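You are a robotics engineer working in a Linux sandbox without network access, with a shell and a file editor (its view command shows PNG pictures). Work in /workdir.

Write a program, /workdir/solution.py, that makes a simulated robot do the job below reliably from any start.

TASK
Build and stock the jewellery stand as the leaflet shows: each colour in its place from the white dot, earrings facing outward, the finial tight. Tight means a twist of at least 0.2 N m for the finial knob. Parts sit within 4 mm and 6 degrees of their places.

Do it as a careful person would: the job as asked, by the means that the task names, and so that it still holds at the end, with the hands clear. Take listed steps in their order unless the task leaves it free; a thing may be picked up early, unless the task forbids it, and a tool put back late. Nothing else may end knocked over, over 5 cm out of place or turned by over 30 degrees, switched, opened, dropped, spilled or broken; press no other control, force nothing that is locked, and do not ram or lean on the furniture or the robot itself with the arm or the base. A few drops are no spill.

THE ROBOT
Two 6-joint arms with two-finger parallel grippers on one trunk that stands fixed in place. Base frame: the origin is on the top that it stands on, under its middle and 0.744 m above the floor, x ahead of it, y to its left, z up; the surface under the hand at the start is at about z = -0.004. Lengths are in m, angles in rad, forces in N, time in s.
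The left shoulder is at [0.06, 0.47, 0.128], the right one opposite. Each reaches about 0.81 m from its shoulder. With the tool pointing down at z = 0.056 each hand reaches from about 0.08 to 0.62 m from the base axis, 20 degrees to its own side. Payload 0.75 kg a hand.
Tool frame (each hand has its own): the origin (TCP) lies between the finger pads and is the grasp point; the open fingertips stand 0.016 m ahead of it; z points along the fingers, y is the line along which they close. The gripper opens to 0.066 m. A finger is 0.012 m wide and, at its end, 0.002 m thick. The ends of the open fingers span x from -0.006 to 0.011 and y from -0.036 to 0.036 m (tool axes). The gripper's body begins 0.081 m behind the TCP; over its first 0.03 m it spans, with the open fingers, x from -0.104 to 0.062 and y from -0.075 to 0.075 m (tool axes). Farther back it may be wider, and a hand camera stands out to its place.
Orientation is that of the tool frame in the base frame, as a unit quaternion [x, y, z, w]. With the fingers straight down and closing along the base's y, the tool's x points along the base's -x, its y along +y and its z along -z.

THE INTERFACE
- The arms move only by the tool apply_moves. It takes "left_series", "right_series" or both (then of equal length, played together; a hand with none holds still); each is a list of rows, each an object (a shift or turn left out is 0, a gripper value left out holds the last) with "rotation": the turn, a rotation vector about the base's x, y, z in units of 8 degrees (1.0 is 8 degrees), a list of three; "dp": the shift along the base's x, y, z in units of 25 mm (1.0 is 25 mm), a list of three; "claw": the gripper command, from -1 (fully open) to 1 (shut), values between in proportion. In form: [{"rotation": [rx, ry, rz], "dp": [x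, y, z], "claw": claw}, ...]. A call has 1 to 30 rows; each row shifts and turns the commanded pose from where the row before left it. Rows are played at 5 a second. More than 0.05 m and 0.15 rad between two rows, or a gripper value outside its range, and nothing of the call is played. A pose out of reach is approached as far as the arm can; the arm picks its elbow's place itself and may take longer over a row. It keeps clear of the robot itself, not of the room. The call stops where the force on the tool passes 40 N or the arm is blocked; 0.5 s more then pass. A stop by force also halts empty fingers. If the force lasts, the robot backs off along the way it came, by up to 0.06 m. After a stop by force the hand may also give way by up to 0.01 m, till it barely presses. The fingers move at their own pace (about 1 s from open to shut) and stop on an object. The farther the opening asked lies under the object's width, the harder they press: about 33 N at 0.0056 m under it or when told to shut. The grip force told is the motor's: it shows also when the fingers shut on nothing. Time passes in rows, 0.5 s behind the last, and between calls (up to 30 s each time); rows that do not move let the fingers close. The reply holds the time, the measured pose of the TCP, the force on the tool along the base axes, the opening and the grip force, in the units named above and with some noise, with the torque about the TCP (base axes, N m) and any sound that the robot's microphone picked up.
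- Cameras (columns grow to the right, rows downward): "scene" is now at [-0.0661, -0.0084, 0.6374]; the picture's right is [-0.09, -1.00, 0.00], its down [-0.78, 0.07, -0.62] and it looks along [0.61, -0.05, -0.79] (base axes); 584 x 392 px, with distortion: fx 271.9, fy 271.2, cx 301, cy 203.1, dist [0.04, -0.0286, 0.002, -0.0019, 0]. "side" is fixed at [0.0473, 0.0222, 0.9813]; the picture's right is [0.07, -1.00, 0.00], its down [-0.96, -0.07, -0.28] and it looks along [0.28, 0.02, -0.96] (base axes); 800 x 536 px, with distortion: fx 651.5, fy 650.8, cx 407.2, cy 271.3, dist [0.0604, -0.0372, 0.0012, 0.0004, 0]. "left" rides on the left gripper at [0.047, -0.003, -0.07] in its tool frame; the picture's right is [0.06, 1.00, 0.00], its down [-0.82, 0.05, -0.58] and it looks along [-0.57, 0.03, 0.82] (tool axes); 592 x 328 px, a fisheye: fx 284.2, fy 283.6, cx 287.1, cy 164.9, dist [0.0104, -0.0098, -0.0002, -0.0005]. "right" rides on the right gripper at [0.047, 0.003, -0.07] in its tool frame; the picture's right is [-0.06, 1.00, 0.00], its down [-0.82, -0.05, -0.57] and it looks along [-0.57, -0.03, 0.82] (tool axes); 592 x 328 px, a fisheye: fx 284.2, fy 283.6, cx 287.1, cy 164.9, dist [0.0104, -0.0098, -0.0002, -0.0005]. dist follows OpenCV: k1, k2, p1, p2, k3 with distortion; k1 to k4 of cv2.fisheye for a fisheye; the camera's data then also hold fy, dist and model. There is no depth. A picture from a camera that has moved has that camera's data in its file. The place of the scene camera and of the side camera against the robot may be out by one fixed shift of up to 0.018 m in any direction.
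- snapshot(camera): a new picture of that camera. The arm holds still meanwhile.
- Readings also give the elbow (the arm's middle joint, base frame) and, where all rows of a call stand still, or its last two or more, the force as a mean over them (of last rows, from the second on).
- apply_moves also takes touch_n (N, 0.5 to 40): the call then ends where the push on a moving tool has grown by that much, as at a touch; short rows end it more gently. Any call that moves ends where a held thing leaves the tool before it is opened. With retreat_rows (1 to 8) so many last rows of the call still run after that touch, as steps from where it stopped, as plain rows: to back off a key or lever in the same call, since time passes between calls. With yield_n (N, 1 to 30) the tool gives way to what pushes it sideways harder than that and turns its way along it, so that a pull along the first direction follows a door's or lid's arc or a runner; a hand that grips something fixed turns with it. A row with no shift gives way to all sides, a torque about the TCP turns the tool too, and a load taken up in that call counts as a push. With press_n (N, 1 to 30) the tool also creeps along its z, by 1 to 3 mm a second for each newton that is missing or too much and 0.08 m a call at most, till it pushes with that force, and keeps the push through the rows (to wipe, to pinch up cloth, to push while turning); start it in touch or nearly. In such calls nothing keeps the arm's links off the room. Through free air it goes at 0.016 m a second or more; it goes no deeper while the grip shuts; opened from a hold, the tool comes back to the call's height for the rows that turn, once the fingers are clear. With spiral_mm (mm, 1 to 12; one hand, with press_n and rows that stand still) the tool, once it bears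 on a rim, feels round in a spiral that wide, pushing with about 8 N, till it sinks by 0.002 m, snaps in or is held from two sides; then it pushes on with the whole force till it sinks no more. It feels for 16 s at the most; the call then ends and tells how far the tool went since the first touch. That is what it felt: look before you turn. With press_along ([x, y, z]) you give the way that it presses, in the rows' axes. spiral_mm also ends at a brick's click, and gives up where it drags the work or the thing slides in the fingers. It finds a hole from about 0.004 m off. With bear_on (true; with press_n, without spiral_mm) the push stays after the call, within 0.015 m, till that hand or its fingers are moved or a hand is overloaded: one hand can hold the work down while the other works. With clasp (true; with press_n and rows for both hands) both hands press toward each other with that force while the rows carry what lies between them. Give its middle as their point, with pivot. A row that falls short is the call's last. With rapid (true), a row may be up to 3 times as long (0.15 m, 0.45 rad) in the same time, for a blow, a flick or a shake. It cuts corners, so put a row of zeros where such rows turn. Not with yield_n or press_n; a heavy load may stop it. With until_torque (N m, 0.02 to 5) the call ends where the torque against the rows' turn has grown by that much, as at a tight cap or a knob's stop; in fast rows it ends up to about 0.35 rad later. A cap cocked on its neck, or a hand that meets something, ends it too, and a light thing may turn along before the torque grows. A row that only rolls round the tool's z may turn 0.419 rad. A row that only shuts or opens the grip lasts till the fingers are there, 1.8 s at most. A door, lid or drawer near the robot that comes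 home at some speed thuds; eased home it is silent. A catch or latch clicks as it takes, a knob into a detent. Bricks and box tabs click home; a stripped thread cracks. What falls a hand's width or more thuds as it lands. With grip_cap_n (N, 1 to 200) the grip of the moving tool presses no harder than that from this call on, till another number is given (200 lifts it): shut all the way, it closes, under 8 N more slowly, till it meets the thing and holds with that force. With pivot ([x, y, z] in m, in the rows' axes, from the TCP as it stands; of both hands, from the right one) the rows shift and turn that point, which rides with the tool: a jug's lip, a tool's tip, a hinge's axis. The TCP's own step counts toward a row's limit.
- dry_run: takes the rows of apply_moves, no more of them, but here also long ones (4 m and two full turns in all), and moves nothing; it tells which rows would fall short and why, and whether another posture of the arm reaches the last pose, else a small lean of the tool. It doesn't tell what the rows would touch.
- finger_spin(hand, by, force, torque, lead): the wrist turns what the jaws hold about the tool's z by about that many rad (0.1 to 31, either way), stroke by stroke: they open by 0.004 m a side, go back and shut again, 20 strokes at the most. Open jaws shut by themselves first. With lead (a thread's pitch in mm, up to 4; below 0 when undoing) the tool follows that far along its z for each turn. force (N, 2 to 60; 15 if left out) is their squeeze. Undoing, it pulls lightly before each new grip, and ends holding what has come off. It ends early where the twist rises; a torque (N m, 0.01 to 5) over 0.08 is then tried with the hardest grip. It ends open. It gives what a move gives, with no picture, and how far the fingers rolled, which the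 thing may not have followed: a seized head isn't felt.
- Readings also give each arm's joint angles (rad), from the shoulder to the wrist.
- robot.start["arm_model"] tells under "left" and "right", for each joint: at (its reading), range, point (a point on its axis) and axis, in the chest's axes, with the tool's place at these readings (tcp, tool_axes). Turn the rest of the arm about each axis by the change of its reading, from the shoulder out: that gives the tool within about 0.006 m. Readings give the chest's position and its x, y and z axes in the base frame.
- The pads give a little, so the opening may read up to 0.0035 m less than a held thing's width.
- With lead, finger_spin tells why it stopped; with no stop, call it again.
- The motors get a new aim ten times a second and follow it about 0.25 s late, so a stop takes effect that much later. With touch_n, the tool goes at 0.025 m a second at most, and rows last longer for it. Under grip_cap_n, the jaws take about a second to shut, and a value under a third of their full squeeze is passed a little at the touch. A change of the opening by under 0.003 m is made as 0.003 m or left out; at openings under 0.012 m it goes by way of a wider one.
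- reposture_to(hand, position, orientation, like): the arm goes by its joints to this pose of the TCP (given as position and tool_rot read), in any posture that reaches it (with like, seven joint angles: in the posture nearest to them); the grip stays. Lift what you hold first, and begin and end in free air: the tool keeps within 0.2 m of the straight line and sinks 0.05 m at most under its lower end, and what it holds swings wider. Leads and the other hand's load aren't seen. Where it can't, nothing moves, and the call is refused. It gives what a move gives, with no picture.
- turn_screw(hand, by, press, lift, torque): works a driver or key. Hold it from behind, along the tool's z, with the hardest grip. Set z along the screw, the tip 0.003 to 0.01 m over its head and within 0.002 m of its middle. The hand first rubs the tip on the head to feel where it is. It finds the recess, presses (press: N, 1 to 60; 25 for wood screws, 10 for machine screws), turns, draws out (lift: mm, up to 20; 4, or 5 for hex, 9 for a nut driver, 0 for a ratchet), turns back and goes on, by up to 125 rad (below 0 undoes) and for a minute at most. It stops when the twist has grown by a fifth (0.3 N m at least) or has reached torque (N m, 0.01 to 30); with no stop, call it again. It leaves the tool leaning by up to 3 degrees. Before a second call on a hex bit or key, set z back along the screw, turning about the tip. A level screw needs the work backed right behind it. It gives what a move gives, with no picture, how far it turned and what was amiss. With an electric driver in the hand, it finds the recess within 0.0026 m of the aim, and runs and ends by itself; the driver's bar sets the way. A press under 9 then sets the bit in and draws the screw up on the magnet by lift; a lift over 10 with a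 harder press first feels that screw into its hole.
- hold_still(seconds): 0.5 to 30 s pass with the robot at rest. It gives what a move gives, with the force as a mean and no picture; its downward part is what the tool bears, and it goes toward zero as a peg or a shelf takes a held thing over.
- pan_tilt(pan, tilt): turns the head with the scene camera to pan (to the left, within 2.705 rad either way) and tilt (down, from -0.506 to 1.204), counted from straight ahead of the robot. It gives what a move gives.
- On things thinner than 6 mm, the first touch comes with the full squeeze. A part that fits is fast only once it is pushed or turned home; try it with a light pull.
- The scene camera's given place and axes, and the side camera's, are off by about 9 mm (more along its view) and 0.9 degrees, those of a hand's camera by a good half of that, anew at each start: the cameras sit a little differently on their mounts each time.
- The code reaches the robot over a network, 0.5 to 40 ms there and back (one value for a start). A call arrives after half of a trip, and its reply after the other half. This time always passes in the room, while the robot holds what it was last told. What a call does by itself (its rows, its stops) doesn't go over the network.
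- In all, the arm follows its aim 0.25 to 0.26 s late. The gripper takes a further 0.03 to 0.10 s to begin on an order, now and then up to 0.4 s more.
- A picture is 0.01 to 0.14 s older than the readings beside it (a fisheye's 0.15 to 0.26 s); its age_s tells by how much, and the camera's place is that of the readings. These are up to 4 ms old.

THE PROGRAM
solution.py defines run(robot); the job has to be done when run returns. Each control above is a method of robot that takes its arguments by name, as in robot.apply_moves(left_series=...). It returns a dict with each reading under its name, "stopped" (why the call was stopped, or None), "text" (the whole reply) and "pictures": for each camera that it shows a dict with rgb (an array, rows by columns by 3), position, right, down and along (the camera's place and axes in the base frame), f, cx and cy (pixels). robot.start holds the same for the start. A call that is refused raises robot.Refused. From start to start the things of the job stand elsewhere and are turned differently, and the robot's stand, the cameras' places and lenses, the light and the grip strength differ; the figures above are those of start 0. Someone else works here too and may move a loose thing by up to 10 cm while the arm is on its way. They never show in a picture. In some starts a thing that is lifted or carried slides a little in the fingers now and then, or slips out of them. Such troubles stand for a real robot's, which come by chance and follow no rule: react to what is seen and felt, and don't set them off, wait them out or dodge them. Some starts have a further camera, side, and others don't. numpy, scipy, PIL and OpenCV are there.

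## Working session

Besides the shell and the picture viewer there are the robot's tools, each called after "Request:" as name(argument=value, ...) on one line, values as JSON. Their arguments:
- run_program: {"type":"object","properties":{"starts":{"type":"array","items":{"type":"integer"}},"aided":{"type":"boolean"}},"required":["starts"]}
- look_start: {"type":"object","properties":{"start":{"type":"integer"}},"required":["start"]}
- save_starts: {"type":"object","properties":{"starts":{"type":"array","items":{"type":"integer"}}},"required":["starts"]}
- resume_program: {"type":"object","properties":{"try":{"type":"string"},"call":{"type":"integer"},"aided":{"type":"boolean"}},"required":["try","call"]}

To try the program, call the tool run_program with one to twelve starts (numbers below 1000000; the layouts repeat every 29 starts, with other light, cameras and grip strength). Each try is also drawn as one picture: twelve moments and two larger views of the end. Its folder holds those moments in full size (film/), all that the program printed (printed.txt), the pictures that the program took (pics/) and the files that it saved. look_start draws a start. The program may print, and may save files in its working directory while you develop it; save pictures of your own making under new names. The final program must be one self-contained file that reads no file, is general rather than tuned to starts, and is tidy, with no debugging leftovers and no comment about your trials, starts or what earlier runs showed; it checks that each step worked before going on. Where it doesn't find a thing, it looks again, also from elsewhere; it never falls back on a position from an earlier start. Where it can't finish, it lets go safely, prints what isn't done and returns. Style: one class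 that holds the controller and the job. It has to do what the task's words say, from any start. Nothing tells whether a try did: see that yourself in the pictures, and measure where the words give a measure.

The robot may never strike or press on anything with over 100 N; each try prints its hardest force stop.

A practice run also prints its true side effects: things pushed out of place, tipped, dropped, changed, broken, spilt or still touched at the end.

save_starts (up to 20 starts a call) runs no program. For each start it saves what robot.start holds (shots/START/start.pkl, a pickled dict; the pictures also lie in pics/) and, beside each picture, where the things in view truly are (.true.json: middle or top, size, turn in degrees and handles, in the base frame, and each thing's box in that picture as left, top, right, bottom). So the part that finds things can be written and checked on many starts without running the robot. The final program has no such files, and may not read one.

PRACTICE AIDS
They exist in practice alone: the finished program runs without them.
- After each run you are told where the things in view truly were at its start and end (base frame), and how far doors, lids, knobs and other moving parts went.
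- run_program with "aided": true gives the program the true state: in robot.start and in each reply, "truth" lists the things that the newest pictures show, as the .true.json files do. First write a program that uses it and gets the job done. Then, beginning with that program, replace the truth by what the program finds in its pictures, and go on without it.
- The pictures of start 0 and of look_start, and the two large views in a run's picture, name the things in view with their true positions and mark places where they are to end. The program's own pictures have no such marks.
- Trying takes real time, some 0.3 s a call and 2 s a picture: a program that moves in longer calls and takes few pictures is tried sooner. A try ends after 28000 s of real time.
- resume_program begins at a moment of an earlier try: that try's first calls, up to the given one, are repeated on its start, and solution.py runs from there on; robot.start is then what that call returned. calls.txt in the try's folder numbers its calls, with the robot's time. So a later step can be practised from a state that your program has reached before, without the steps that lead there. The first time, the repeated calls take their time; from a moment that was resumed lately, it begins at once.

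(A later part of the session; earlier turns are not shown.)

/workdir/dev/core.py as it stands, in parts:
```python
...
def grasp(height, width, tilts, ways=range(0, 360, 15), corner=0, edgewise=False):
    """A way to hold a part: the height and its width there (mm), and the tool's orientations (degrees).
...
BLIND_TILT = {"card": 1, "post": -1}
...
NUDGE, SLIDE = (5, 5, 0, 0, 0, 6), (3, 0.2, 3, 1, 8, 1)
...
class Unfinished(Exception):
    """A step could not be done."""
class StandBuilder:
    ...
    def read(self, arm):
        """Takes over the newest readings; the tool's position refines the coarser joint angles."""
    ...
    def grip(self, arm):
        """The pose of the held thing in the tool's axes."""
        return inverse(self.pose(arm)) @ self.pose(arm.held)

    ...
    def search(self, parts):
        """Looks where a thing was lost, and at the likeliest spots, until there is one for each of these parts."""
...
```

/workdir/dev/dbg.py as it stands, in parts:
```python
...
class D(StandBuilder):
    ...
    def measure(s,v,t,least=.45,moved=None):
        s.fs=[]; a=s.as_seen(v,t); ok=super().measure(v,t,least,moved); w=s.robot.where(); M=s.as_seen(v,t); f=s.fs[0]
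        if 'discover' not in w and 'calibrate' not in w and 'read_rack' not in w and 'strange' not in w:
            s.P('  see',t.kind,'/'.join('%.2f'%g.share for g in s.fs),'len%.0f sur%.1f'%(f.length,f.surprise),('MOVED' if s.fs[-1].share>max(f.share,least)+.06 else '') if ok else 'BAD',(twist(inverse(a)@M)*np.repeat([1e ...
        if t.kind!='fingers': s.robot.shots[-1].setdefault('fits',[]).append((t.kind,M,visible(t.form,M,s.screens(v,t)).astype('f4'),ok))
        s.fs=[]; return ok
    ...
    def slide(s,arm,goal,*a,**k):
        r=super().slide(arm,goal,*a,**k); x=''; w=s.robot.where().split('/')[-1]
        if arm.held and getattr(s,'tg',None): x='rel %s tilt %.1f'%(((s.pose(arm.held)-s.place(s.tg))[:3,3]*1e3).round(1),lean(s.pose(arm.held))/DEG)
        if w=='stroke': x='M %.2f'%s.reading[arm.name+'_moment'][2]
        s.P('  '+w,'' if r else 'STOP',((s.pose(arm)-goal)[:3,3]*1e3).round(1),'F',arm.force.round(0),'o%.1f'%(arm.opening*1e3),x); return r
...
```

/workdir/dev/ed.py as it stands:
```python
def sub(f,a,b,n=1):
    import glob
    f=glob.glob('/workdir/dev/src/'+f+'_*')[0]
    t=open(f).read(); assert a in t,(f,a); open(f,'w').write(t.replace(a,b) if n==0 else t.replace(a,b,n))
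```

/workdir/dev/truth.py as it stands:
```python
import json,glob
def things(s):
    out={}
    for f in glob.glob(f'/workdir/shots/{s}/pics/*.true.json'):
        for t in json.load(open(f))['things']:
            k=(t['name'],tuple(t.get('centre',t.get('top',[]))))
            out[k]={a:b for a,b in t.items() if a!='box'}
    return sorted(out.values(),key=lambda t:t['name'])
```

```bash
cd /workdir/dev; cat src/6_find.py; cat build.sh ed.py sol_dev.py dbg.py
```

```text
    # Finding the parts.

    def every(self, kind):
        return [thing for thing in self.things if thing.kind == kind]

    def the(self, kind):
        return max(self.every(kind), key=lambda thing: thing.evidence)

    def loose(self, kinds):
        return [thing for thing in self.things if thing.kind in kinds and thing.parent is self.table]

    def assembly(self, thing):
        """The things that move together with this one."""
        return [t for t in self.things if self.root(t) is self.root(thing)]

    def middle(self, thing):
        return carry(self.pose(thing), [UP * thing.form.height / 2 * self.scale])[0]

    def colours(self, view, M, points):
        """The tints at those points of a shape at M that the fingers leave free."""
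        pixels = project(view, carry(M, points))
        return tint(sample(view.colour, pixels))[sample(view.free, pixels) == 255]

    def candidates(self, view, kind):
        """The places at which a view seems to show a kind of thing on the table."""
        table = self.as_seen(view, self.table)
        eye = inverse(table)[:3, 3]
        for form, rest, period in RESTS[kind]:
            for pose, spread in islice(sweep(view, form, table, rest, period, NEAR if kind in SMALL else 2), 12):
                found = fit(view, form, table @ pose, spread, (), self.rng)
                if kind in ("base", "tier"):
                    pose = pose @ motion(found.twist)
                    pose = pose @ spin(view, form, table @ pose)
                    found = fit(view, form, table @ pose, spread / 9, (), self.rng)
                pose = pose @ motion(found.twist)
                M, ray = table @ pose, eye - pose[:3, 3]
                if found.share < 0.38 or found.length < 0.75 * trace(view, M, visible(form, M))[2].sum() \
                        or kind in SMALL and unit(ray)[2] > 0.96:
                    continue
                found.mask = body = silhouette(view, [carry(M, corners(solid)) for solid in form.solids])
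                found.foot = silhouette(view, [carry(M, corners(solid)) for solid in form.solids if solid[3] < 0.025])
                found.kind, found.form, found.colour = kind, form, None
                if kind == "ring":
                    rim = np.median(self.colours(view, M, RING_RIM), 0)
                    found.colour = min(RING_COLOURS, key=lambda name: norm(rim - tint(RING_COLOURS[name])))
                    body = body & ~silhouette(view, [carry(M, RING_HOLE)])
                oversize = (rest - pose)[2, 3] / ray[2]
                found.pose = frame(ray * oversize) @ pose
                looks = plainness(view, body) - abs(oversize) if kind == "leaflet" else 0.5 + 0.5 * standing_out(view, body)
                quality = found.share * looks
                letdowns = sum(k == kind and norm(place - found.pose[:3, 3]) < 0.04 for k, place in self.decoys)
                found.evidence = (quality - 0.2) * np.sqrt(found.mask.sum()) * 0.7 ** letdowns
                found.faint = quality < 0.34 and kind in SMALL
                if quality > 0.23 and norm(found.pose[:3, 3]) < (0.9 if kind == "leaflet" else 0.8):
                    yield found

    def recurs(self, view, found):
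        """A faint find draws more looks, and counts once three views have shown it at the same place."""
        place = found.pose[:3, 3]
        self.hints.append(Record(kind=found.kind, place=place, time=view.time))
        count = len({hint.time for hint in self.hints if hint.kind == found.kind and norm(hint.place - place) < 0.006})
        self.suspicion[norm(self.cells - place).argmin()] = 0.04 * (count < 3)
        return count > 2

    def discover(self, view, kinds):
        """Searches a view for loose things of some kinds, and takes note of them. Gives those that it shows."""
        others = [t for t in self.things if t.kind not in kinds or t.parent is not self.table]
        taken = silhouette(view, [carry(self.as_seen(view, t), corners(s)) for t in others for s in t.form.solids])
        shown = []
        for found in sorted((f for kind in kinds for f in self.candidates(view, kind)), key=lambda f: -f.evidence):
            if taken[found.foot > 0].mean() < 0.4 and sum(t.kind == found.kind for t in shown) < kinds[found.kind] \
                    and (not found.faint or self.recurs(view, found)):
                taken |= found.mask
                shown.append(self.note(view, found))
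        view.taken = taken
        return shown

    def note(self, view, found):
        """Enters a find, unless the thing there is better known already."""
        pose = self.pose(self.table) @ self.sized(found.pose)
        middle = carry(pose, [UP * found.form.height / 2])[0]
        if found.kind in SMALL:
            same = [thing for thing in self.loose(SMALL)
                    if norm((self.middle(thing) - middle)[:2]) < (0.03 if thing.kind == found.kind == "cone" else 0.022)]
        else:
            same = self.loose([found.kind])
        self.things = [t for t in self.things if all(t is not double for double in same[1:])]
        thing = same[0] if same else self.new_thing(found.kind, self.table, pose, [0] * 6)
        if found.evidence > thing.evidence:
            twins = pose @ turn(2, np.arange(found.form.folds) * 2 * np.pi / found.form.folds)
            thing.kind, thing.form, thing.colour, thing.evidence = found.kind, found.form, found.colour, found.evidence
            aside = 3 if view.fisheye else 15
            if lean(pose) < 0.1:
                yaw = heading(twins[(twins[:, :, 0] @ self.pose(thing)[:, 0]).argmax(), :, 0])
                self.attach(thing, self.table, frame(pose[:3, 3]) @ turn(2, yaw), [aside, aside, 0.1, 0.1, 0.1, 3])
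            else:
                self.attach(thing, self.table, pose, [aside, aside, 0.5, 1, 1, 4])
        if thing.kind != "leaflet":
            self.measure(view, thing)
        return thing

    def gaze(self, pan, tilt):
        self.park()
        self.take(self.robot.pan_tilt(pan=pan, tilt=tilt))
        return self.snap()

    def overview(self, kinds):
        """Finds large things with the head's camera, and the spots where small ones may be."""
        for pan, tilt in ((0, 0.92), (0.4, 0.8), (-0.4, 0.8), (0.6, 1.15), (-0.6, 1.15)):
            view = self.gaze(pan, tilt)
            for thing in self.loose(kinds):
                thing.evidence = 0
            shown = [thing.kind for thing in self.discover(view, {kind: 1 for kind in kinds})]
            if pan == 0:
                hues = tint(view.colour) * [1, 1, 2]
                spots = norm(cv2.GaussianBlur(hues, (0, 0), 2) - cv2.GaussianBlur(hues, (0, 0), 6))
                spots[grown(view.taken, 5)] = 0.015
                self.suspicion = sample(spots, project(view, carry(self.as_seen(view, self.table), self.cells + UP * 0.01)))
                self.suspicion = np.clip(self.suspicion, 0.005, 0.05) / (1 + (norm(self.cells - [0.3, 0, 0]) / 0.4) ** 4)
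            kinds = [kind for kind in kinds if kind not in shown]
            if not kinds:
                return
        if set(kinds) - {"block", "leaflet"}:
            raise Unfinished("not found: " + ", ".join(kinds))

    def survey(self, point, whim):
        """Looks for small things round a point from close by. Gives those that are seen."""
        cells = carry(self.pose(self.table), (self.cells + UP * 0.01) * self.scale)
        self.suspicion[norm((cells - point)[:, :2]) < 0.03] *= 0.2
        view = self.look_at(point, 0.19, whim)
        rays = self.eye(view)[:3, 3] - cells
        inside = sample(cv2.erode(view.free, np.ones((35, 35))), project(view, carry(inverse(self.eye(view)), cells)))
        self.suspicion[(inside > 0) & (norm(rays) < NEAR - 0.04) & (unit(rays)[:, 2] < 0.94)] *= 0.2
        return self.discover(view, SMALL)

    def strange(self, view):
        """Takes faint edges, and those of known things, out of a view."""
        for thing in self.loose(("base", "rack", "block")):
            self.measure(view, thing, 0.5)
        known, view.table = np.zeros_like(view.free), self.as_seen(view, self.table)
        for thing in self.things:
            M = self.as_seen(view, thing)
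            edges = visible(thing.form, M)
            dashes = project(view, carry(M, edges[:, None, :3] + edges[:, None, 3:6] * [[-3 * MM], [3 * MM]]))
            cv2.polylines(known, dashes.round().astype(np.int32), False, 1, 4)
            if thing.kind not in ("base", "rack", "block", "tier"):
                known |= silhouette(view, [carry(M, corners(solid)) for solid in thing.form.solids])
        view.grain *= (norm(view.grain) * (known == 0) / 1.4)[..., None]
        return view

    def rummage(self, part, point):
        """Looks round a point from three sides for a part that may lie anyhow, then round the likeliest find."""
        form, near = SHAPES[part.kind], norm((self.cells - point / self.scale)[:, :2])
        self.suspicion[near < 0.07] *= 0.2
        places = (self.cells[near < 0.17, None] + np.outer(np.arange(0.01, 0.17, 0.01), UP)).reshape(-1, 3)
        places = places[np.minimum(self.clearance(places, self.things), places[:, 2]) < 0.035]
        for distance, start in ((0.28, 60), (0.17 + form.height / 2, 0)):
            sides = turn(2, (start + np.arange(3) * 120) * DEG)[:, :3, 0]
            views = [self.strange(self.look_at(point, distance, 1, side)) for side in sides]
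            pose = tumble(views, form, places, self.rng)
            places = carry(pose, [form.edges[:, :3].mean(0)])
            point = carry(self.pose(self.table), places * self.scale)[0]
        self.note_fallen(part, pose, views)

    def note_fallen(self, part, pose, views):
        """Enters a part that lies anyhow, with its axes as nearly upright as its shape allows, if two views show it."""
        form = SHAPES[part.kind]
        if part.kind in ("card", "ring", "sign") and pose[2, 2] < 0:
            pose = pose @ flips(form)[2]
        if part.kind == "tier":
            pose = pose @ spin(views[0], form, views[0].table @ pose)
        elif form.folds > 2 and lean(pose) > 0.3:
            pose = pose @ turn(2, heading(pose[2]))
        thing = self.new_thing(part.kind, self.table, self.pose(self.table) @ self.sized(pose), [0.7] * 3 + [1.5] * 3)
        thing.colour, thing.evidence, thing.fallen = part.colour, np.inf, True
        if [self.measure(view, thing, 0.48) for view in views].count(True) < 2:
            self.things.pop()

    def clearance(self, points, things):
        """How far points, given in the table's axes at nominal size, are from the nearest of some things."""
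        points = carry(self.pose(self.table), points * self.scale)
        return np.min([distance(t.form.solids, carry(inverse(self.pose(t)), points) / self.scale) for t in things], 0)

    def search(self, parts):
        """Looks where a thing was lost, and at the likeliest spots, until there is one for each of these parts."""
        names = [part.name for part in parts]
        for attempt in range(30 if parts[0].kind in SMALL else 6):
            missing = [part for part in parts if len(self.spares(part)) < names.count(part.name)]
            if not missing:
                return
            kind, spot = missing[0].kind, self.cells[self.suspicion.argmax()] * self.scale + UP * 0.01
            with suppress(Unfinished):
                if self.lost is None or kind in SMALL and attempt % 3:
                    self.survey(spot, whim=0.5 + 0.1 * attempt)
                elif attempt == (6 if kind in SMALL else 1):
                    self.overview([kind] if kind in LARGE else [])
                    self.suspect(self.lost)
                else:
                    self.rummage(missing[0], spot if attempt else self.lost)

    def calibrate(self, arm):
        """Learns an arm's errors by looking at the base in very different postures."""
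        base, weights, views = self.the("base"), np.array([2, 1.5, 1.5, 1, 1, 0.6]), []
        for roll in (0.8, -0.8, 1.6, -1.6):
            self.snap(arm)
            if arm.mount is not None:
                break
            self.travel(arm, (PARKED + [0.4, 0.3, 0, 0, -0.3, roll]) * arm.signs, WIDEST)
        else:
            raise Unfinished("the " + arm.name + " camera does not show the fingers")
        q = self.viewpoints(arm, self.middle(base), [0.24, 0.3, 0.36])
        q = q[abs(q[:, 5]) < 2.3]
        stops = [q[norm((q - np.median(q, 0)) * weights).argmin()]]
        while len(stops) < 8:
            stops.append(q[norm((q[:, None] - stops) * weights).min(1).argmax()])
        while stops:
            self.travel(arm, stops.pop(0), WIDEST)
            view = self.snap(arm)
            if self.measure(view, base, 0.55):
                views.append(view)
            stops.sort(key=lambda stop: norm((stop - arm.q) * weights))
        if len(views) < 5:
            raise Unfinished("the base is not where it was seen")
        self.find_dot(views)

    def find_dot(self, views):
        """Turns the base's axes so that the white dot lies where the leaflet has it."""
        base, turns = self.the("base"), turn(2, np.arange(6) * 60 * DEG)
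        tints = [np.vstack([self.colours(view, self.as_seen(view, base) @ M, DOT) for view in views]) for M in turns]
        base.offset = base.offset @ turns[np.argmin([np.median(t @ [1, 1, -1]) if len(t) else 9 for t in tints])]

    def relocate(self, thing):
        """Searches the head's picture, round where a thing was, for it together with all that it carries."""
        view = self.gaze(float(self.pose(thing)[1, 3]), 0.92)
        spread = np.diag(np.array([12, 12, 2, 1, 1, 10]) * np.repeat([MM, DEG], 3)) ** 2
        for steps in (np.arange(-3, 4) * 0.03, [0]):
            M = self.as_seen(view, thing)
            edges = [placed(inverse(M) @ A, visible(t.form, A, self.screens(view, t)))
                     for t in self.assembly(thing) for A in [self.as_seen(view, t)]]
            whole = Record(solids=np.zeros((0, 5)), edges=np.vstack(edges), flanks=np.zeros((0, 8)), crease=1)
            starts = [frame((x, y, 0)) @ turn(2, yaw) for x in steps for y in steps for yaw in (-0.15, 0.15)]
            start, found = max(((start, fit(view, whole, M @ start, spread, (), self.rng)) for start in starts),
                               key=lambda result: result[1].share)
            move = motion(twist(start @ motion(found.twist)) * [1, 1, 0, 0, 0, 1])
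            self.attach(thing, self.table, self.pose(thing) @ self.sized(move), [4, 4, 0.1, 0.1, 0.1, 3])

    def confirm(self, thing):
        """Looks at a large thing from close by, and finds it again if it has been moved."""
        for attempt in range(6):
            view = self.look_at(self.middle(thing), 0.26, whim=attempt)
            if self.measure(view, thing, 0.55 - 0.02 * attempt, (8, 8, 0, 0, 0, 12)):
                return
            if len(self.assembly(thing)) > 1:
                self.relocate(thing)
                continue
            thing.evidence = 0
            self.decoys.append((thing.kind, self.pose(thing)[:3, 3] / self.scale))
            if attempt % 2 or not self.discover(view, {thing.kind: 1}):
                self.overview([thing.kind])
        raise Unfinished("the " + thing.kind + " cannot be made out")

    def spares(self, part):
        """The things that can serve as this part, the surest first."""
        things = [t for t in self.every(part.kind) if t.colour == part.colour and not t.fitted]
        return sorted(things, key=lambda thing: -thing.evidence)

    def is_there(self, thing):
        """Looks at a thing from close by, and tells whether it is still where it was."""
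        standing = not thing.seat and not thing.fallen
        if standing and thing.kind in LARGE:
            with suppress(Unfinished):
                self.confirm(thing)
                return True
            return False
        self.doubt(thing, PLAY[thing.kind])
        for whim in (0, 2, 4):
            if standing:
                if any(seen is thing for seen in self.survey(self.middle(thing), whim)):
                    return True
            elif self.measure(self.look_at(self.middle(thing), 0.19, whim), thing):
                return True
            elif thing.seat and not whim:
                self.confirm(self.root(thing))
        return False

    def suspect(self, point):
        self.suspicion += 0.05 / (1 + (norm((self.cells - point / self.scale)[:, :2]) / 0.1) ** 3)

    def forget(self, thing):
        self.lost = self.middle(thing) * [1, 1, 0] + UP * 0.02
        self.suspect(self.lost)
        self.things = [t for t in self.things if t is not thing]

    def read_rack(self):
        """Finds the cards in the rack, their colours, and the side that their earrings hang on."""
        rack, flip, cards = self.the("rack"), turn(2, np.pi), []
        self.confirm(rack)
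        for slot in RACK_SLOTS:
            cards.append(self.new_thing("card", rack, self.pose(rack) @ self.sized(slot), [0.7, 0.7, 0.3, 2, 2, 1]))
            cards[-1].seat = Record(parent=rack, place=slot, depth=0.015)
        heads, votes = [[] for _ in cards], np.zeros(len(cards))
        front = self.pose(rack)[:3, 1] * -np.sign(self.pose(rack)[0, 1])
        for attempt in range(10):
            view = self.look_at(self.middle(cards[abs(votes).argmin()]) / 2 + self.middle(rack) / 2, 0.24, attempt, front)
            self.measure(view, rack)
            for k, card in enumerate(cards):
                if self.measure(view, card):
                    M = self.as_seen(view, card)
                    vote, head = earrings(view, M) - earrings(view, M @ flip), self.colours(view, M, CARD_HEAD)
                    if vote and len(head):
                        heads[k].append(np.median(head, 0))
                        votes[k] += vote
            if abs(votes).min() > 0.7:
                break
        else:
            raise Unfinished("the cards cannot be made out")
        misfit = norm(np.array([np.median(head, 0) for head in heads])[:, None] - tint(list(CARD_COLOURS.values())))
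        for card, vote, index in zip(cards, votes, linear_sum_assignment(misfit ** 2)[1]):
            card.colour, card.offset = list(CARD_COLOURS)[index], card.offset if vote > 0 else card.offset @ flip
        rack.form = shape(5, 2, boxes=[RACK_BOX])

    def prepare(self):
        self.clear()
        for arm in self.arms:
            self.follow(arm, self.spaced(arm, [arm.q, arm.q - [0, 0.25, 0, 0, 0, 0], PARKED * arm.signs]), WIDEST)
        self.overview(list(LARGE))
        for arm in self.arms:
            self.calibrate(arm)
        self.overview([kind for kind in LARGE if kind != "base"])
        self.search([part for part in PARTS if part.kind in SMALL])
        for thing in self.loose(("post", "tier", "sign")):
            self.is_there(thing)
        self.read_rack()
#!/bin/bash
cd /workdir/dev; python - <<'P'
import glob
out=''
for f in sorted(glob.glob('src/*.py')):
    t=open(f).read().strip('\n')+'\n'
    out+=('' if not out else '\n' if t.startswith('    ') else '\n\n')+t
open('core.py','w').write(out)
P
def sub(f,a,b,n=1):
    import glob
    f=glob.glob('/workdir/dev/src/'+f+'_*')[0]
    t=open(f).read(); assert a in t,(f,a); open(f,'w').write(t.replace(a,b) if n==0 else t.replace(a,b,n))
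import os; os.environ['OPENBLAS_NUM_THREADS']='1'
import sys; sys.path.insert(0,'/workdir/dev')
from dbg import go
def run(robot): go(robot)
from rec import *
TUMBLE,EAR=core.tumble,core.earrings
class D(StandBuilder):
    def P(s,*a): s.robot.log.append('%d t%.0f '%(len(s.robot.calls),s.reading['time'])+' '.join(str(x) for x in a))
    def match(s,v,t): f=super().match(v,t); s.fs.append(f); return f
    def measure(s,v,t,least=.45,moved=None):
        s.fs=[]; a=s.as_seen(v,t); ok=super().measure(v,t,least,moved); w=s.robot.where(); M=s.as_seen(v,t); f=s.fs[0]
        if 'discover' not in w and 'calibrate' not in w and 'read_rack' not in w and 'strange' not in w:
            s.P('  see',t.kind,'/'.join('%.2f'%g.share for g in s.fs),'len%.0f sur%.1f'%(f.length,f.surprise),('MOVED' if s.fs[-1].share>max(f.share,least)+.06 else '') if ok else 'BAD',(twist(inverse(a)@M)*np.repeat([1e3,1/DEG],3)).round(1),'#%d'%(len(s.robot.shots)-1))
        if t.kind!='fingers': s.robot.shots[-1].setdefault('fits',[]).append((t.kind,M,visible(t.form,M,s.screens(v,t)).astype('f4'),ok))
        s.fs=[]; return ok
    def take(s,r):
        super().take(r); x=[l for l in r['text'].split('\n') if not l.startswith(('left','right','chest','time','head','stops so'))]
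        if x: s.P('TEXT',x)
    def slide(s,arm,goal,*a,**k):
        r=super().slide(arm,goal,*a,**k); x=''; w=s.robot.where().split('/')[-1]
        if arm.held and getattr(s,'tg',None): x='rel %s tilt %.1f'%(((s.pose(arm.held)-s.place(s.tg))[:3,3]*1e3).round(1),lean(s.pose(arm.held))/DEG)
        if w=='stroke': x='M %.2f'%s.reading[arm.name+'_moment'][2]
        s.P('  '+w,'' if r else 'STOP',((s.pose(arm)-goal)[:3,3]*1e3).round(1),'F',arm.force.round(0),'o%.1f'%(arm.opening*1e3),x); return r
    def fingers(s,arm,gap,*a): super().fingers(arm,gap,*a); s.P('  fingers %.1f %.1f'%(arm.opening*1e3,s.reading[arm.name+'_gripper_force']))
    def pick(s,arm,t,g,h): s.tg=None; s.P('PICK',t.kind,t.colour,arm.name,'tilt %.0f'%(np.arctan2(h[2,0],-h[2,2])/DEG),"w%.0f h%.0f"%(g.width*1e3,g.height*1e3)); return super().pick(arm,t,g,h)
    def feel(s,arm,seat,*a): s.tg=seat; s.P('INSERT',seat.depth); return super().feel(arm,seat,*a)
    def forget(s,t): s.P('FORGET',t.kind,t.colour,s.middle(t)); return super().forget(t)
    def note_fallen(s,p,pose,V): s.P('FALLEN',p.name,pose[:3,3],'tilt %.0f'%(lean(pose)/DEG)); return super().note_fallen(p,pose,V)
    def rummage(s,p,pt):
        def tum(*a): r=TUMBLE(*a); s.P('  tumble',r[:3,3],'tilt %.0f'%(lean(r)/DEG),'#%d'%(len(s.robot.shots)-1)); return r
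        core.tumble=tum; s.P('RUMMAGE',p.name,pt); return super().rummage(p,pt)
    def hand_over(s,*a):
        def ear(v,M): r=EAR(v,M); r and s.P('  ear %.2f'%r); return r
        core.earrings=ear; s.P('HANDOVER'); return super().hand_over(*a)
    def nudge(s,t): s.P('NUDGE',t.kind,s.middle(t)); return super().nudge(t)
    def keep(s,tag):
        r=s.robot; pickle.dump({k:v for k,v in s.__dict__.items() if k not in('robot','reading')},open('state_%d.pkl'%len(r.calls),'wb')); s.P('STATE',tag); open('log.txt','w').write('\n'.join(r.log))
    def persist(s,step,n):
        def f():
            name=s.to_do[0].name if s.to_do else 'tighten'; s.keep(name)
            try: return step()
            except Unfinished as e: s.P('TROUBLE',name,e); print('%s: %s;'%(name,e),end=' '); raise
        return super().persist(f,n)
def go(robot,what='work',cls=None,state=None):
    r=Rec(robot); cls=cls or D
    if state: b=cls.__new__(cls); b.__dict__.update(pickle.load(open('/workdir/runs/'+state,'rb'))); relink(b); b.robot=r; b.reading=robot.start if 'time' in robot.start else robot.hold_still(seconds=.5)
    else: b=cls(r)
    try: getattr(b,what)()
    except Exception as e: b.P(traceback.format_exc()); print(repr(e),[f.name for f in traceback.extract_tb(e.__traceback__)][-4:])
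    print('fitted',sum(bool(t.fitted) for t in b.things),'cpu %.0f'%time.process_time())
    open('log.txt','w').write('\n'.join(r.log)); b.robot=None; open('core_used.py','w').write(SRC)
    r.save(things=[(t.kind,t.colour,b.pose(t),t.evidence) for t in b.things],scale=b.scale)
SRC=open(core.__file__).read()

def relink(b):
    def same(p): return [x for x in PARTS if x.name==p.name and np.allclose(x.place,p.place)][0]
    for t in b.things:
        if t.fitted and t.fitted is not True: t.fitted=same(t.fitted)
    if b.task: b.task.part=same(b.task.part)
    if b.__dict__.get('want'): b.want=same(b.want)
```

```bash
cd /workdir/dev; cat src/3_vision.py; cat sol_mix.py drop.py | head -120
```

```text
# Pictures. A view is a picture with its lens, its gradients and the mask of what it shows freely.

FINGER_EDGE = np.array([[-11.9, 2.85, -15], [-1.2, -0.1, 14.6], [9.2, -0.1, 14.6], [16.5, 19.3, -25]])
FINGER_HULL = np.vstack([FINGER_EDGE, [[-30, 6, -66], [-30, 26, -66], [25, 5, -43], [25, 26, -43], [26, 26, -68]]]) * MM


def project(view, X):
    """Pixels of points given in the camera's axes."""
    k = view.dist
    if view.fisheye:
        r = norm(X[..., :2]) + 1e-12
        t = np.arctan2(r, X[..., 2])
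        s = np.minimum(t * t, 1.6)
        flat = X[..., :2] * (t * (1 + s * (k[0] + s * (k[1] + s * (k[2] + s * k[3])))) / r)[..., None]
    else:
        a, b = np.moveaxis(np.clip(X[..., :2] / np.maximum(X[..., 2:], 1e-6), -5, 5), -1, 0)
        s = np.minimum(a * a + b * b, 2.2)
        gain = 1 + s * (k[0] + s * (k[1] + s * k[4])) + 2 * k[2] * b + 2 * k[3] * a
        flat = np.stack([a * gain + k[3] * s, b * gain + k[2] * s], -1)
    return flat * view.focal + view.centre


def sample(image, pixels):
    flat = np.asarray(pixels, np.float32).reshape(-1, 2)
    padded = np.vstack([flat, np.zeros((1024 - len(flat) % 1024, 2), np.float32)])
    values = cv2.remap(image, padded.reshape(-1, 1024, 2), None, cv2.INTER_LINEAR)
    return values.reshape((-1,) + image.shape[2:])[:len(flat)].reshape(pixels.shape[:-1] + image.shape[2:])


def camera_pose(picture):
    u, _, v = np.linalg.svd(np.stack([picture["right"], picture["down"], picture["along"]], 1))
    return frame(picture["position"], u @ v)


def gradient(colour, *order):
    """A picture's slope. Changes of hue count double, as shadows do not make them."""
    slope, hue = cv2.Scharr(colour, -1, *order) / 32, unit(cv2.GaussianBlur(colour, (0, 0), 1.5) + 8)
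    return 2.2 * slope - 1.2 * hue * np.einsum("ijk,ijk->ij", slope, hue)[..., None]


def make_view(picture):
    colour = cv2.GaussianBlur(np.asarray(picture["rgb"], np.float32), (0, 0), 0.6)
    colour *= np.clip(160 / (1 + np.percentile(colour[::4, ::4].mean(2), 75)), 1, 2)
    free = np.zeros(colour.shape[:2], np.uint8)
    free[2:-2, 2:-2] = 255
    view = Record(fisheye=picture.get("model") == "fisheye", dist=picture.get("dist", [0] * 5),
                  focal=np.array([picture["f"], picture.get("fy", picture["f"])]),
                  centre=np.array([picture["cx"], picture["cy"]]), colour=colour, free=free,
                  du=gradient(colour, 1, 0), dv=gradient(colour, 0, 1))
    if view.fisheye:
        rows, columns = np.indices(free.shape)
        free[np.hypot(columns - view.centre[0], rows - view.centre[1]) > view.focal[0]] = 0
    return view


def silhouette(view, bodies):
    """The mask of convex bodies, each given by its corners in the camera's axes."""
    mask, t = np.zeros_like(view.free), np.linspace(0, 0.5, 4)[:, None, None, None]
    for body in bodies:
        points = body * t + body[:, None] * (1 - t)
        points = points[unit(points)[..., 2] > 0.3]
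        if len(points):
            cv2.fillConvexPoly(mask, cv2.convexHull(project(view, points).round().astype(np.int32)), 1)
    return mask


def grown(mask, margin):
    return cv2.dilate(mask, np.ones((2 * margin + 1,) * 2)) > 0


def tint(colours):
    """Two numbers for the hue and, with little weight, one for the brightness."""
    return np.log(np.add(colours, 8)) @ np.array([[1, 0, 0.07], [-1, 0.7, 0.07], [0, -0.7, 0.07]])


def standing_out(view, mask):
    """How well, from 0 to 1, a patch differs in colour from what lies round it."""
    free = view.free > 0
    inner, outer = tint(view.colour[free & (mask > 0)]), tint(view.colour[free & grown(mask, 5) & ~grown(mask, 2)])
    if min(len(inner), len(outer)) < 9:
        return 0
    inner, outer = (norm(pixels - np.median(outer, 0)) for pixels in (inner, outer))
    limit = 0.45 * np.percentile(inner, 70)
    return np.mean(inner > limit) * np.mean(outer < limit) ** 2


def plainness(view, mask):
    """The share of a patch that has its main colour."""
    tints = tint(view.colour[mask > 0])
    return np.mean(norm(tints - np.median(tints, 0)) < 0.08)


def contrast(view, M, triples):
    """How much the middle points of triples on a card's face differ from their neighbours, and how squarely it is seen."""
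    pixels, facing = project(view, carry(M, triples)).reshape(-1, 3, 2), unit(M[:3, 3]) @ M[:3, 1]
    seen = facing > 0.25 and sample(view.free, pixels).mean() > 245
    return norm(np.array([0.5, -1, 0.5]) @ np.log(sample(view.colour, pixels) + 8)).mean(), facing * seen


def earrings(view, M):
    """A vote on whether a card is the right way round at M: below 0 where its face is bare, highest where the
    hooks are at the top."""
    plain, weight = contrast(view, M, EARRINGS)
    return weight * (1 + contrast(view, M, HOOKS)[0] if plain > 0.45 else -1)


def grain(view):
    """Edge directions as vectors of twice the angle, of about even length along the crests of edges."""
    uu, vv, uv = (np.einsum("ijk,ijk->ij", a, b) for a, b in ((view.du,) * 2, (view.dv,) * 2, (view.du, view.dv)))
    power, angle = uu + vv, np.arctan2(2 * uv, uu - vv) / 2
    pixels, across = np.indices(power.shape[::-1]).T, 2 * np.dstack([np.cos(angle), np.sin(angle)])
    crest = (view.free > 0) & (power > np.maximum(sample(power, pixels + across), sample(power, pixels - across)))
    return np.dstack([uu - vv, 2 * uv]) * (crest / (power + 30) * 1.5)[..., None]


def trace(view, M, edges):
    """Pixels, normals and pixel lengths of edge samples for poses M in the camera's axes."""
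    pixels = project(view, carry(M, edges[:, :3]))
    run = (project(view, carry(M, edges[:, :3] + 1e-5 * edges[:, 3:6])) - pixels) / 1e-5
    return pixels, unit(run)[..., ::-1] * [-1, 1], norm(run) * edges[:, 7]


def visible(form, M, screens=()):
    """The edges to be seen of a shape at M. Screens are (solids, pose) that may stand in the way.

    Creases have a weight of their own against marks and the outline."""
    eye = inverse(M)[:3, 3]
    edges = outline(form, eye)
    p = edges[:, :3] + abs(edges[:, 6:7]) * UP * 1.2 * MM
    edges[blocked(form.solids, p, unit(p - eye) * 5 * MM) & (edges[:, 6] == 0), 7] *= form.crease
    edges[blocked(form.solids, p, eye - p), 7] = 0
    for solids, pose in screens:
        A = inverse(pose) @ M
        edges[blocked(solids, carry(A, p), (eye - p) @ A[:3, :3].T), 7] = 0
    return edges[edges[:, 7] > 0]


def nearest_edges(view, pixels, normals, polarity, reach):
    """For each sample, the offset along its normal of the likeliest edge, and that edge's strength."""
    offsets = np.arange(-reach - 1, reach + 1.01, 0.5)
    probes = pixels[:, None] + normals[:, None] * offsets[:, None]
    slope = sample(view.du, probes) * normals[:, None, :1] + sample(view.dv, probes) * normals[:, None, 1:]
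    size = norm(slope) * (slope.sum(2) * polarity[:, None] >= 0)
    inner = size[:, 2:-2]
    merit = np.sqrt(inner) * (inner >= size[:, 1:-3]) * (inner > size[:, 3:-1])
    merit *= np.exp(-0.5 * (offsets[2:-2] / reach) ** 2)
    row, k = np.arange(len(size)), merit.argmax(1) + 2
    a, b, c = size[row, k - 2], size[row, k], size[row, k + 2]
    offset = offsets[k] + np.clip(0.5 * (a - c) / np.minimum(a - 2 * b + c, -1e-6), -0.5, 0.5)
    found = (merit.max(1) > 0) & (sample(view.free, probes[row, k]) == 255)
    return offset, found * b * b / (b * b + 25)


def agreement(directions, pixels, normals, length):
    """How well edge samples, in each of several placings, lie along a picture's edges."""
    wanted = np.c_[normals[:, 0] ** 2 - normals[:, 1] ** 2, 2 * normals.prod(1)] * length[:, None]
    return np.tensordot(sample(directions, pixels), wanted) / length.sum()


def rough_fit(view, edges, M, root, rng):
    """Searches the likely poses M @ motion(root @ u) for the one whose edges lie best; gives u."""
    edges = edges[::1 + len(edges) // 110]
    pixels, normals, length = trace(view, M, edges)
    flow = (project(view, carry(M @ motion(root.T * 1e-3), edges[:, :3])) - pixels) / 1e-3
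    across = (flow * normals).sum(2)
    power, axes = np.linalg.eigh(across * length @ across.T / length.sum())
    spread = np.sqrt(np.maximum(power, 1e-9))
    best = np.zeros((1, 6))
    for width, blur in ((np.inf, 2.5), (4, 1.5), (1.5, 0.8)):
        if spread.max() > blur:
            sigma = np.minimum(1.3, width / spread) * (spread > 0.5 * blur)
            count = int(np.clip(np.prod(1 + 3 * sigma * spread / blur), 600, 7000))
            tries = np.resize(best, (count, 6)) + rng.normal(size=(count, 6)) * sigma @ axes.T
            blurred = cv2.GaussianBlur(view.grain, (0, 0), blur)
            scores = agreement(blurred, pixels + np.tensordot(tries, flow, 1), normals, length)
            best = tries[np.argsort(0.003 * (tries ** 2).sum(1) - scores)[:int(2 * blur ** 2)]]
    return best[0]


def fit(view, form, M, spread, screens, rng):
    """Fits a shape, expected at M with covariance spread, to a view.

    Gives the twist from M, its information, and the share of the expected edges that are there."""
    def shown(pose):
        edges = visible(form, pose, screens)
        return edges[sample(view.free, project(view, carry(pose, edges[:, :3]))) == 255]

    edges, root = shown(M), np.linalg.cholesky(spread)
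    if len(edges) < 10:
        return Record(share=0, length=0, surprise=0, twist=np.zeros(6))
    u = rough_fit(view, edges, M, root, rng)
    for k, reach in enumerate((3, 2, 2, 1.5, 1.5)):
        poses = M @ motion((u + np.eye(7, 6, -1) * 1e-3) @ root.T)
        edges = shown(poses[0]) if k in (0, 2) else edges
        if len(edges) < 10:
            return Record(share=0, length=0, surprise=0, twist=np.zeros(6))
        pixels, normals, length = trace(view, poses[0], edges)
        offset, strength = nearest_edges(view, pixels, normals, edges[:, 6], reach)
        A = ((project(view, carry(poses[1:], edges[:, :3])) - pixels) * normals).sum(2) / 1e-3
        trust, step = strength * length * 4 / np.sqrt(length.sum() + 50), np.zeros(6)
        for width in (1, 0.6, 0.45):
            weight = trust / (1 + ((offset - step @ A) / (width * reach)) ** 2) ** 2
            information = A * weight @ A.T
            step = np.linalg.solve(information + np.eye(6), A @ (weight * offset) - u)
        u = u + step
    there = strength * np.exp(-(offset - step @ A) ** 2)
    whiten = np.linalg.inv(root)
    return Record(twist=root @ u, information=whiten.T @ information @ whiten, surprise=norm(u),
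                  share=there @ length / length.sum(), length=length.sum())


def table_grid(step):
    """Points over the part of the table that the arms can reach."""
    return np.mgrid[step / 2 - 0.05:0.7 + step / 2:step, step / 2 - 0.58:0.55 + step / 2:step, 0:1].reshape(3, -1).T


def spin(view, form, M):
    """The turn about its z that lays a round shape's holes best on dark patches."""
    marks, turns = form.edges[form.edges[:, 6] != 0], turn(2, np.linspace(-np.pi, np.pi, 60) / form.folds)
    pixels, normals, length = trace(view, M @ turns, marks)
    slope = sample(view.du, pixels).sum(2) * normals[..., 0] + sample(view.dv, pixels).sum(2) * normals[..., 1]
    return turns[(slope * length * (sample(view.free, pixels) > 0)).sum(1).argmax()]


def sweep(view, form, table, rest, period, far):
    """Searches a whole view for a shape that rests on the table, whose pose in the camera's axes is given.

    Yields the likeliest poses on the table, best first, each with its covariance."""
    eye = inverse(table)[:3, 3]
    reach = extent(form, rest)
    blur = np.clip(0.06 * reach * view.focal[0] / eye[2], 0.7, 4)
    step, tile = 1.8 * blur * eye[2] / view.focal[0], 0.3 * eye[2]
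    yaws = np.linspace(-period / 2, period / 2, int(0.7 * period * reach / step) + 1, endpoint=False)
    offsets = np.mgrid[-tile / 2:tile / 2:step, -tile / 2:tile / 2:step, 0:1].reshape(3, -1).T
    blurred, spots = cv2.GaussianBlur(view.grain, (0, 0), blur), np.zeros((0, 5))
    for centre in table_grid(tile):
        if norm(centre - eye) > far:
            continue
        shifts = offsets[sample(view.free, project(view, carry(table, centre + offsets))) > 0]
        scores = []
        for M in table @ frame(centre) @ turn(2, yaws) @ rest if len(shifts) else ():
            edges = visible(form, M)
            edges = edges[::1 + len(edges) // 60]
            pixels, normals, length = trace(view, M, edges)
            flow = (project(view, carry(M, edges[:, :3]) + 1e-4 * table[:3, :3].T[:, None]) - pixels) / 1e-4
            scores.append(agreement(blurred, pixels + np.tensordot(shifts, flow, 1), normals, length))
        if scores:
            spots = np.vstack([spots, np.c_[centre + shifts, yaws[np.argmax(scores, 0)], np.max(scores, 0)]])
    while len(spots):
        spot = spots[spots[:, 4].argmax()]
        spots = spots[norm(spots[:, :3] - spot[:3]) > 4.5 * step]
        pose = frame(spot[:3]) @ turn(2, spot[3]) @ rest
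        shifts = np.vstack([np.hypot(0.7 * step, 1.5 * MM) * np.eye(2, 3), 0.045 * eye[2] * (eye - spot[:3])]) @ pose[:3, :3]
        spread = np.diag([0.5 * MM] * 3 + [0.7 * DEG] * 3) ** 2
        spread[:3, :3] += shifts.T @ shifts
        spread[3:, 3:] += np.outer(rest[2, :3], rest[2, :3]) * (1.5 * step / reach) ** 2
        yield pose, spread


def best_shift(views, form, pose, shifts):
    """The pose, shifted to where the shape lies best on the strange edges of all views, and its score there."""
    scores = -1.0 * (carry(pose, form.edges[:, :3])[:, 2].min() + shifts[:, 2] < -0.05 * form.height - 0.004)
    for view in views:
        M = view.table @ pose
        edges = visible(form, M)
        pixels, normals, length = trace(view, M, edges[::1 + len(edges) // 50])
        moved = project(view, carry(view.table, pose[:3, 3] + pose[:3, 2] * form.height / 2 + shifts))
        moved = np.float32(moved - moved[len(moved) // 2])
        scores += agreement(view.blurred, np.float32(pixels) + moved[:, None], normals, length)
    return frame(shifts[scores.argmax()]) @ pose, scores.max() / len(views)


def tumble(views, form, places, rng):
    """Searches several views together for a shape that may lie anyhow, near one of the places."""
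    density, poses = 1, []
    for view in views:
        busy = cv2.GaussianBlur(norm(view.grain) ** 2, (0, 0), min(800 * form.radius, 25))
        density = density * (0.03 + sample(busy, project(view, carry(view.table, places))))
    for _ in range(min(7, len(places))):
        place = places[density.argmax()]
        density[abs(places - place).max(1) < 0.035] = 0
        turns = Rotation.from_quat(rng.normal(size=(int(8000 * max(form.height, 2 * form.radius)), 4)))
        poses += list(frame(place, turns.as_matrix()) @ frame(-form.edges[:, :3].mean(0)))
    for step, count, blur, keep in ((5 * MM, 5, 3, 60), (2 * MM, 3, 2, 20), (MM, 2, 1, 5), (MM / 2, 2, 0.7, 1)):
        for view in views:
            view.blurred = cv2.GaussianBlur(view.grain, (0, 0), blur)
        shifts = (np.indices([2 * count + 1] * 3).reshape(3, -1).T - count) * step
        ranked = sorted((best_shift(views, form, pose, shifts) for pose in poses), key=lambda result: -result[1])
        middle, swing = frame(UP * form.height / 2), step / max(form.height, 2 * form.radius)
        poses = [pose @ middle @ motion(np.r_[0, 0, 0, rng.normal(size=3) * 1.5 * swing * (k > 0)]) @ inverse(middle)
                 for pose, _ in ranked[:keep] for k in range(20)]
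    return ranked[0][0]
import os; os.environ['OPENBLAS_NUM_THREADS']='1'
import sys; sys.path.insert(0,'/workdir/dev')
from drop import *
class X(Drop):
    def job(s):
        s.prepare()
        for k in range(6): s.low=k%3!=2; s.trial([k],[k],False)
        s.inspect(); s.park()
class Stuck(D):
    seen=()
    def feel(s,arm,*a):
        if arm.held.kind not in s.seen: s.seen+=(arm.held.kind,); raise Unfinished('test')
        return super().feel(arm,*a)
def which(robot):
    import glob
    for f in glob.glob('/workdir/runs/037_start*/data.pkl'):
        if int(f.split('start')[1].split('/')[0]) in (97,60,92):
            st=pickle.load(open(f,'rb'))['start']
            if all(st[k]==robot.start[k] for k in ('left_position','right_position','left_wrist_force')): return int(f.split('start')[1].split('/')[0])
def run(robot):
    n=which(robot); print(n)
    if n: go(robot,'work',Stuck if n==92 else D)
    else: go(robot,'job',X)
from dbg import *
class Drop(D):
    drop=False
    def follow(s,arm,path,*a,**k):
        if s.drop and arm.held and ('pick/above/slide' if s.inlift else 'insert/above/travel') in s.robot.where():
            s.drop=False; f=np.random.default_rng(int(1e6*s.scale)+len(s.robot.calls)).uniform(*((.4,1.3) if s.inlift else (0,.35) if s.low else (.1,1))); n=max(1,int((len(path)-3)*f)); C=[q-droop(q) for q in path]
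            C+=C[-1:]*5; s.play(arm,C[:n]); s.P('DROP',arm.held.kind,arm.held.colour,'%.2f'%f,s.middle(arm.held))
            s.play(arm,C[n:n+2]+C[n+1:n+2],arm.opening+(.005 if s.low else .012)); s.at=s.middle(arm.held); s.check_hold(arm)
        return super().follow(arm,path,*a,**k)
    low=False; want=None
    @property
    def to_do(s): return [p for p in super().to_do if s.want is None or p is s.want]
    def trial(s,ks,dropped=(),prep=True):
        if prep: s.prepare()
        for k in ks:
            s.want=PARTS[k]; s.task=None; s.drop=k in dropped; s.inlift=s.low and s.rng.random()<.6
            try: s.persist(s.fit_next,6); print('OK',PARTS[k].name)
            except Unfinished:
                print('FAIL',PARTS[k].name)
                if any(a.held for a in s.arms): break
        s.park()
```

```bash
cd /workdir/dev; rm -rf src_ctx9; cp -r src src_ctx9; python - <<'P'
from ed import sub
sub('4','        if moved:\n','        if moved is not None:\n')
sub('7','''    def examine(self, giver):''','''    def in_hand(self, view, arm, least, moved):
        """Measures a held part, which may have slid in the fingers; a long one may have slid far lengthwise."""
        lengthwise = abs(self.grip(arm)[:3, 2]) * 40 * arm.held.form.height
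        return self.measure(view, arm.held, least, moved + np.r_[lengthwise, 0, 0, 0])

    def examine(self, giver):''')
sub('7','if self.measure(view, thing, 0.5, (4, 0.2, 4, 3, 14, 1)):','if self.in_hand(view, giver, 0.5, (4, 0.2, 4, 3, 14, 1)):')
sub('7','''                self.measure(view, thing, moved=SLIDE)
''','''                if self.in_hand(view, arm, 0.58 if thing.kind in BLIND_TILT else 0.45, SLIDE) is False and not self.setbacks:
                    raise Unfinished("it has shifted in the fingers")
''')
sub('7','''            if not self.slide(arm, goal, 0.005):
                raise Unfinished("the " + arm.name + " hand was stopped")''','''            if not self.slide(arm, goal, 0.005) or arm.force[2] > 13:
                raise Unfinished("the " + arm.name + " hand was stopped")''')
sub('5','if arrived and free:','if arrived and free and arm.force[2] < 8:')
sub('3z','grasp(170, 12.2','grasp(158, 12.2')
P
./build.sh; cat p1.py | head -40; grep -h "see" ../runs/038_start*/log.txt | awk '{print $4}' | sort | uniq -c
```

```text
"""planner on true layouts"""
from util import *
from truth import things
import sys,time
def world(n):
    d=pickle.load(open('/workdir/shots/%d/start.pkl'%n,'rb')); b=StandBuilder(Replay(dict(start=d))); T=things(n)
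    tb=[t for t in T if kind(t)=='base'][0]; b.state[b.size]=tb['size'][0]/.196; b.state[b.table.index]=tb['foot_top_z'][0]; Z=[0]*6; rc=iter(RING_COLOURS)
    for t in T:
        if kind(t)=='card': continue
        M=tpose(t)
        if t['tilt']>20: M[2,3]=tb['foot_top_z'][0]; M=M@RESTS['cone'][1][1]
        x=b.new_thing(kind(t),b.table,M,Z)
        if x.kind=='ring': x.colour=next(rc)
    C=[t for t in T if kind(t)=='card']; R=turn(2,C[0]['yaw']*DEG); P=np.array([c['centre'] for c in C]); P[:,2]=tb['foot_top_z'][0]
    rack=b.new_thing('rack',b.table,frame(P.mean(0))@R@frame((-72.4/4*MM,0,0)),Z)
    for s,c in zip(RACK_SLOTS,'yellow blue purple red orange green'.split()):
        x=b.new_thing('card',rack,b.pose(rack)@b.sized(s),Z); x.colour=c; x.seat=Record(parent=rack,place=s,depth=.015)
    return b
if __name__=='__main__':
  for n in map(int,sys.argv[1:]) if sys.argv[1:] else range(29):
    b=world(n); out=[]; t0=time.time()
    b.search=lambda p:0
    while len(b.to_do)>1:
        pt,th=b.pair(); seat=b.seat(pt); o=pt.kind[:2]
        for leg in range(4):
            try: a,g,h,tg=b.plan(th,seat); o+=a.name[0].upper()+'%.0f'%(np.arccos(-h[2,2])/DEG/10)+('' if tg.depth else 'u' if lean(tg.place)<1 else 'l')
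            except Unfinished: tg=seat; o+='!!!'
            b.attach(th,tg.parent,b.place(tg),[0]*6); th.seat=tg if tg.depth else None
            if tg is seat: break
        th.fitted=pt
        if len(o)>4 or int(o[3])>3: out.append(o)
    print(n,*out,'%.0fs'%(time.time()-t0))
    178 base
    642 card
     99 cone
     73 finial
    104 post
      2 rack
    100 ring
     73 sign
     92 tier
```

```bash
cd /workdir/dev; python - <<'P'
import glob,re,collections,numpy as np
S=collections.defaultdict(list); F=[]
for f in sorted(glob.glob('../runs/03[5-8]_start*/log.txt')):
    L=open(f).read().split('\n'); kind=None
    for i,l in enumerate(L):
        if 'PICK' in l: kind=l.split()[3]; w=l
        if 'INSERT' in l:
            m=L[i+1].split()
            if m[2]=='see': S[m[3]].append((max(map(float,m[4].split('/'))),f[8:20],i))
        m=re.search(r'settle .* F \[(.*?)\]',l)
        if m:
            z=float(m.group(1).split()[2])
            if z>8: F.append((z,f[8:20],i,w.split()[3:]))
for k,v in S.items(): v.sort(); print(k,len(v),v[:6],np.percentile([x[0] for x in v],[10,50]))
print(len(F)); 
for x in F[:40]: print(x)
P
```

```text
card 104 [(0.6, '038_start69/', 427), (0.61, '037_start60/', 211), (0.63, '037_start97/', 134), (0.64, '037_start114', 144), (0.65, '038_start60/', 206), (0.65, '038_start69/', 161)] [0.683 0.81 ]
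post 14 [(0.47, '037_start30/', 358), (0.54, '038_start60/', 269), (0.57, '037_start30/', 245), (0.65, '037_start32/', 221), (0.67, '038_start60/', 343), (0.77, '037_start92/', 215)] [0.549 0.77 ]
tier 12 [(0.68, '038_start60/', 386), (0.7, '038_start92/', 286), (0.72, '037_start97/', 217), (0.73, '037_start32/', 252), (0.74, '037_start107', 258), (0.74, '038_start97/', 252)] [0.702 0.745]
cone 46 [(0.58, '037_start30/', 560), (0.64, '037_start114', 387), (0.64, '038_start97/', 308), (0.66, '037_start61/', 357), (0.67, '037_start30/', 598), (0.68, '037_start92/', 372)] [0.675 0.755]
ring 49 [(0.58, '037_start115', 519), (0.63, '038_start92/', 516), (0.64, '037_start107', 418), (0.64, '037_start115', 620), (0.64, '037_start30/', 727), (0.64, '037_start32/', 413)] [0.64 0.73]
sign 14 [(0.78, '037_start30/', 795), (0.82, '038_start92/', 672), (0.83, '038_start60/', 692), (0.84, '037_start114', 570), (0.85, '037_start110', 574), (0.87, '037_start107', 557)] [0.823 0.875]
finial 11 [(0.62, '038_start92/', 773), (0.67, '037_start61/', 616), (0.69, '037_start115', 683), (0.69, '037_start92/', 600), (0.71, '038_start97/', 615), (0.75, '037_start32/', 591)] [0.67 0.75]
47
(16.0, '037_start30/', 397, ['post', 'None', 'right', 'tilt', '20', 'w12', 'h170'])
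(15.0, '037_start30/', 398, ['post', 'None', 'right', 'tilt', '20', 'w12', 'h170'])
(18.0, '037_start30/', 399, ['post', 'None', 'right', 'tilt', '20', 'w12', 'h170'])
(19.0, '037_start30/', 400, ['post', 'None', 'right', 'tilt', '20', 'w12', 'h170'])
(19.0, '037_start30/', 401, ['post', 'None', 'right', 'tilt', '20', 'w12', 'h170'])
(24.0, '037_start30/', 402, ['post', 'None', 'right', 'tilt', '20', 'w12', 'h170'])
(26.0, '037_start30/', 403, ['post', 'None', 'right', 'tilt', '20', 'w12', 'h170'])
(27.0, '037_start30/', 404, ['post', 'None', 'right', 'tilt', '20', 'w12', 'h170'])
(26.0, '037_start30/', 405, ['post', 'None', 'right', 'tilt', '20', 'w12', 'h170'])
(22.0, '037_start30/', 406, ['post', 'None', 'right', 'tilt', '20', 'w12', 'h170'])
(19.0, '037_start30/', 410, ['post', 'None', 'right', 'tilt', '20', 'w12', 'h170'])
(26.0, '037_start30/', 411, ['post', 'None', 'right', 'tilt', '20', 'w12', 'h170'])
(29.0, '037_start30/', 412, ['post', 'None', 'right', 'tilt', '20', 'w12', 'h170'])
(30.0, '037_start30/', 413, ['post', 'None', 'right', 'tilt', '20', 'w12', 'h170'])
(29.0, '037_start30/', 414, ['post', 'None', 'right', 'tilt', '20', 'w12', 'h170'])
(29.0, '037_start30/', 415, ['post', 'None', 'right', 'tilt', '20', 'w12', 'h170'])
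(31.0, '037_start30/', 416, ['post', 'None', 'right', 'tilt', '20', 'w12', 'h170'])
(31.0, '037_start30/', 417, ['post', 'None', 'right', 'tilt', '20', 'w12', 'h170'])
(33.0, '037_start30/', 418, ['post', 'None', 'right', 'tilt', '20', 'w12', 'h170'])
(30.0, '037_start30/', 419, ['post', 'None', 'right', 'tilt', '20', 'w12', 'h170'])
(16.0, '037_start30/', 431, ['post', 'None', 'right', 'tilt', '20', 'w12', 'h170'])
(15.0, '037_start30/', 432, ['post', 'None', 'right', 'tilt', '20', 'w12', 'h170'])
(15.0, '037_start30/', 433, ['post', 'None', 'right', 'tilt', '20', 'w12', 'h170'])
(13.0, '037_start30/', 434, ['post', 'None', 'right', 'tilt', '20', 'w12', 'h170'])
(15.0, '037_start30/', 435, ['post', 'None', 'right', 'tilt', '20', 'w12', 'h170'])
(13.0, '037_start30/', 436, ['post', 'None', 'right', 'tilt', '20', 'w12', 'h170'])
(11.0, '037_start30/', 437, ['post', 'None', 'right', 'tilt', '20', 'w12', 'h170'])
(12.0, '037_start30/', 438, ['post', 'None', 'right', 'tilt', '20', 'w12', 'h170'])
(9.0, '037_start30/', 439, ['post', 'None', 'right', 'tilt', '20', 'w12', 'h170'])
(9.0, '037_start30/', 440, ['post', 'None', 'right', 'tilt', '20', 'w12', 'h170'])
(14.0, '037_start30/', 444, ['post', 'None', 'right', 'tilt', '20', 'w12', 'h170'])
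(13.0, '038_start60/', 275, ['post', 'None', 'left', 'tilt', '10', 'w12', 'h170'])
(22.0, '038_start60/', 276, ['post', 'None', 'left', 'tilt', '10', 'w12', 'h170'])
(17.0, '038_start60/', 277, ['post', 'None', 'left', 'tilt', '10', 'w12', 'h170'])
(17.0, '038_start60/', 278, ['post', 'None', 'left', 'tilt', '10', 'w12', 'h170'])
(19.0, '038_start60/', 279, ['post', 'None', 'left', 'tilt', '10', 'w12', 'h170'])
(22.0, '038_start60/', 280, ['post', 'None', 'left', 'tilt', '10', 'w12', 'h170'])
(19.0, '038_start60/', 281, ['post', 'None', 'left', 'tilt', '10', 'w12', 'h170'])
(25.0, '038_start60/', 282, ['post', 'None', 'left', 'tilt', '10', 'w12', 'h170'])
(17.0, '038_start60/', 283, ['post', 'None', 'left', 'tilt', '10', 'w12', 'h170'])
```

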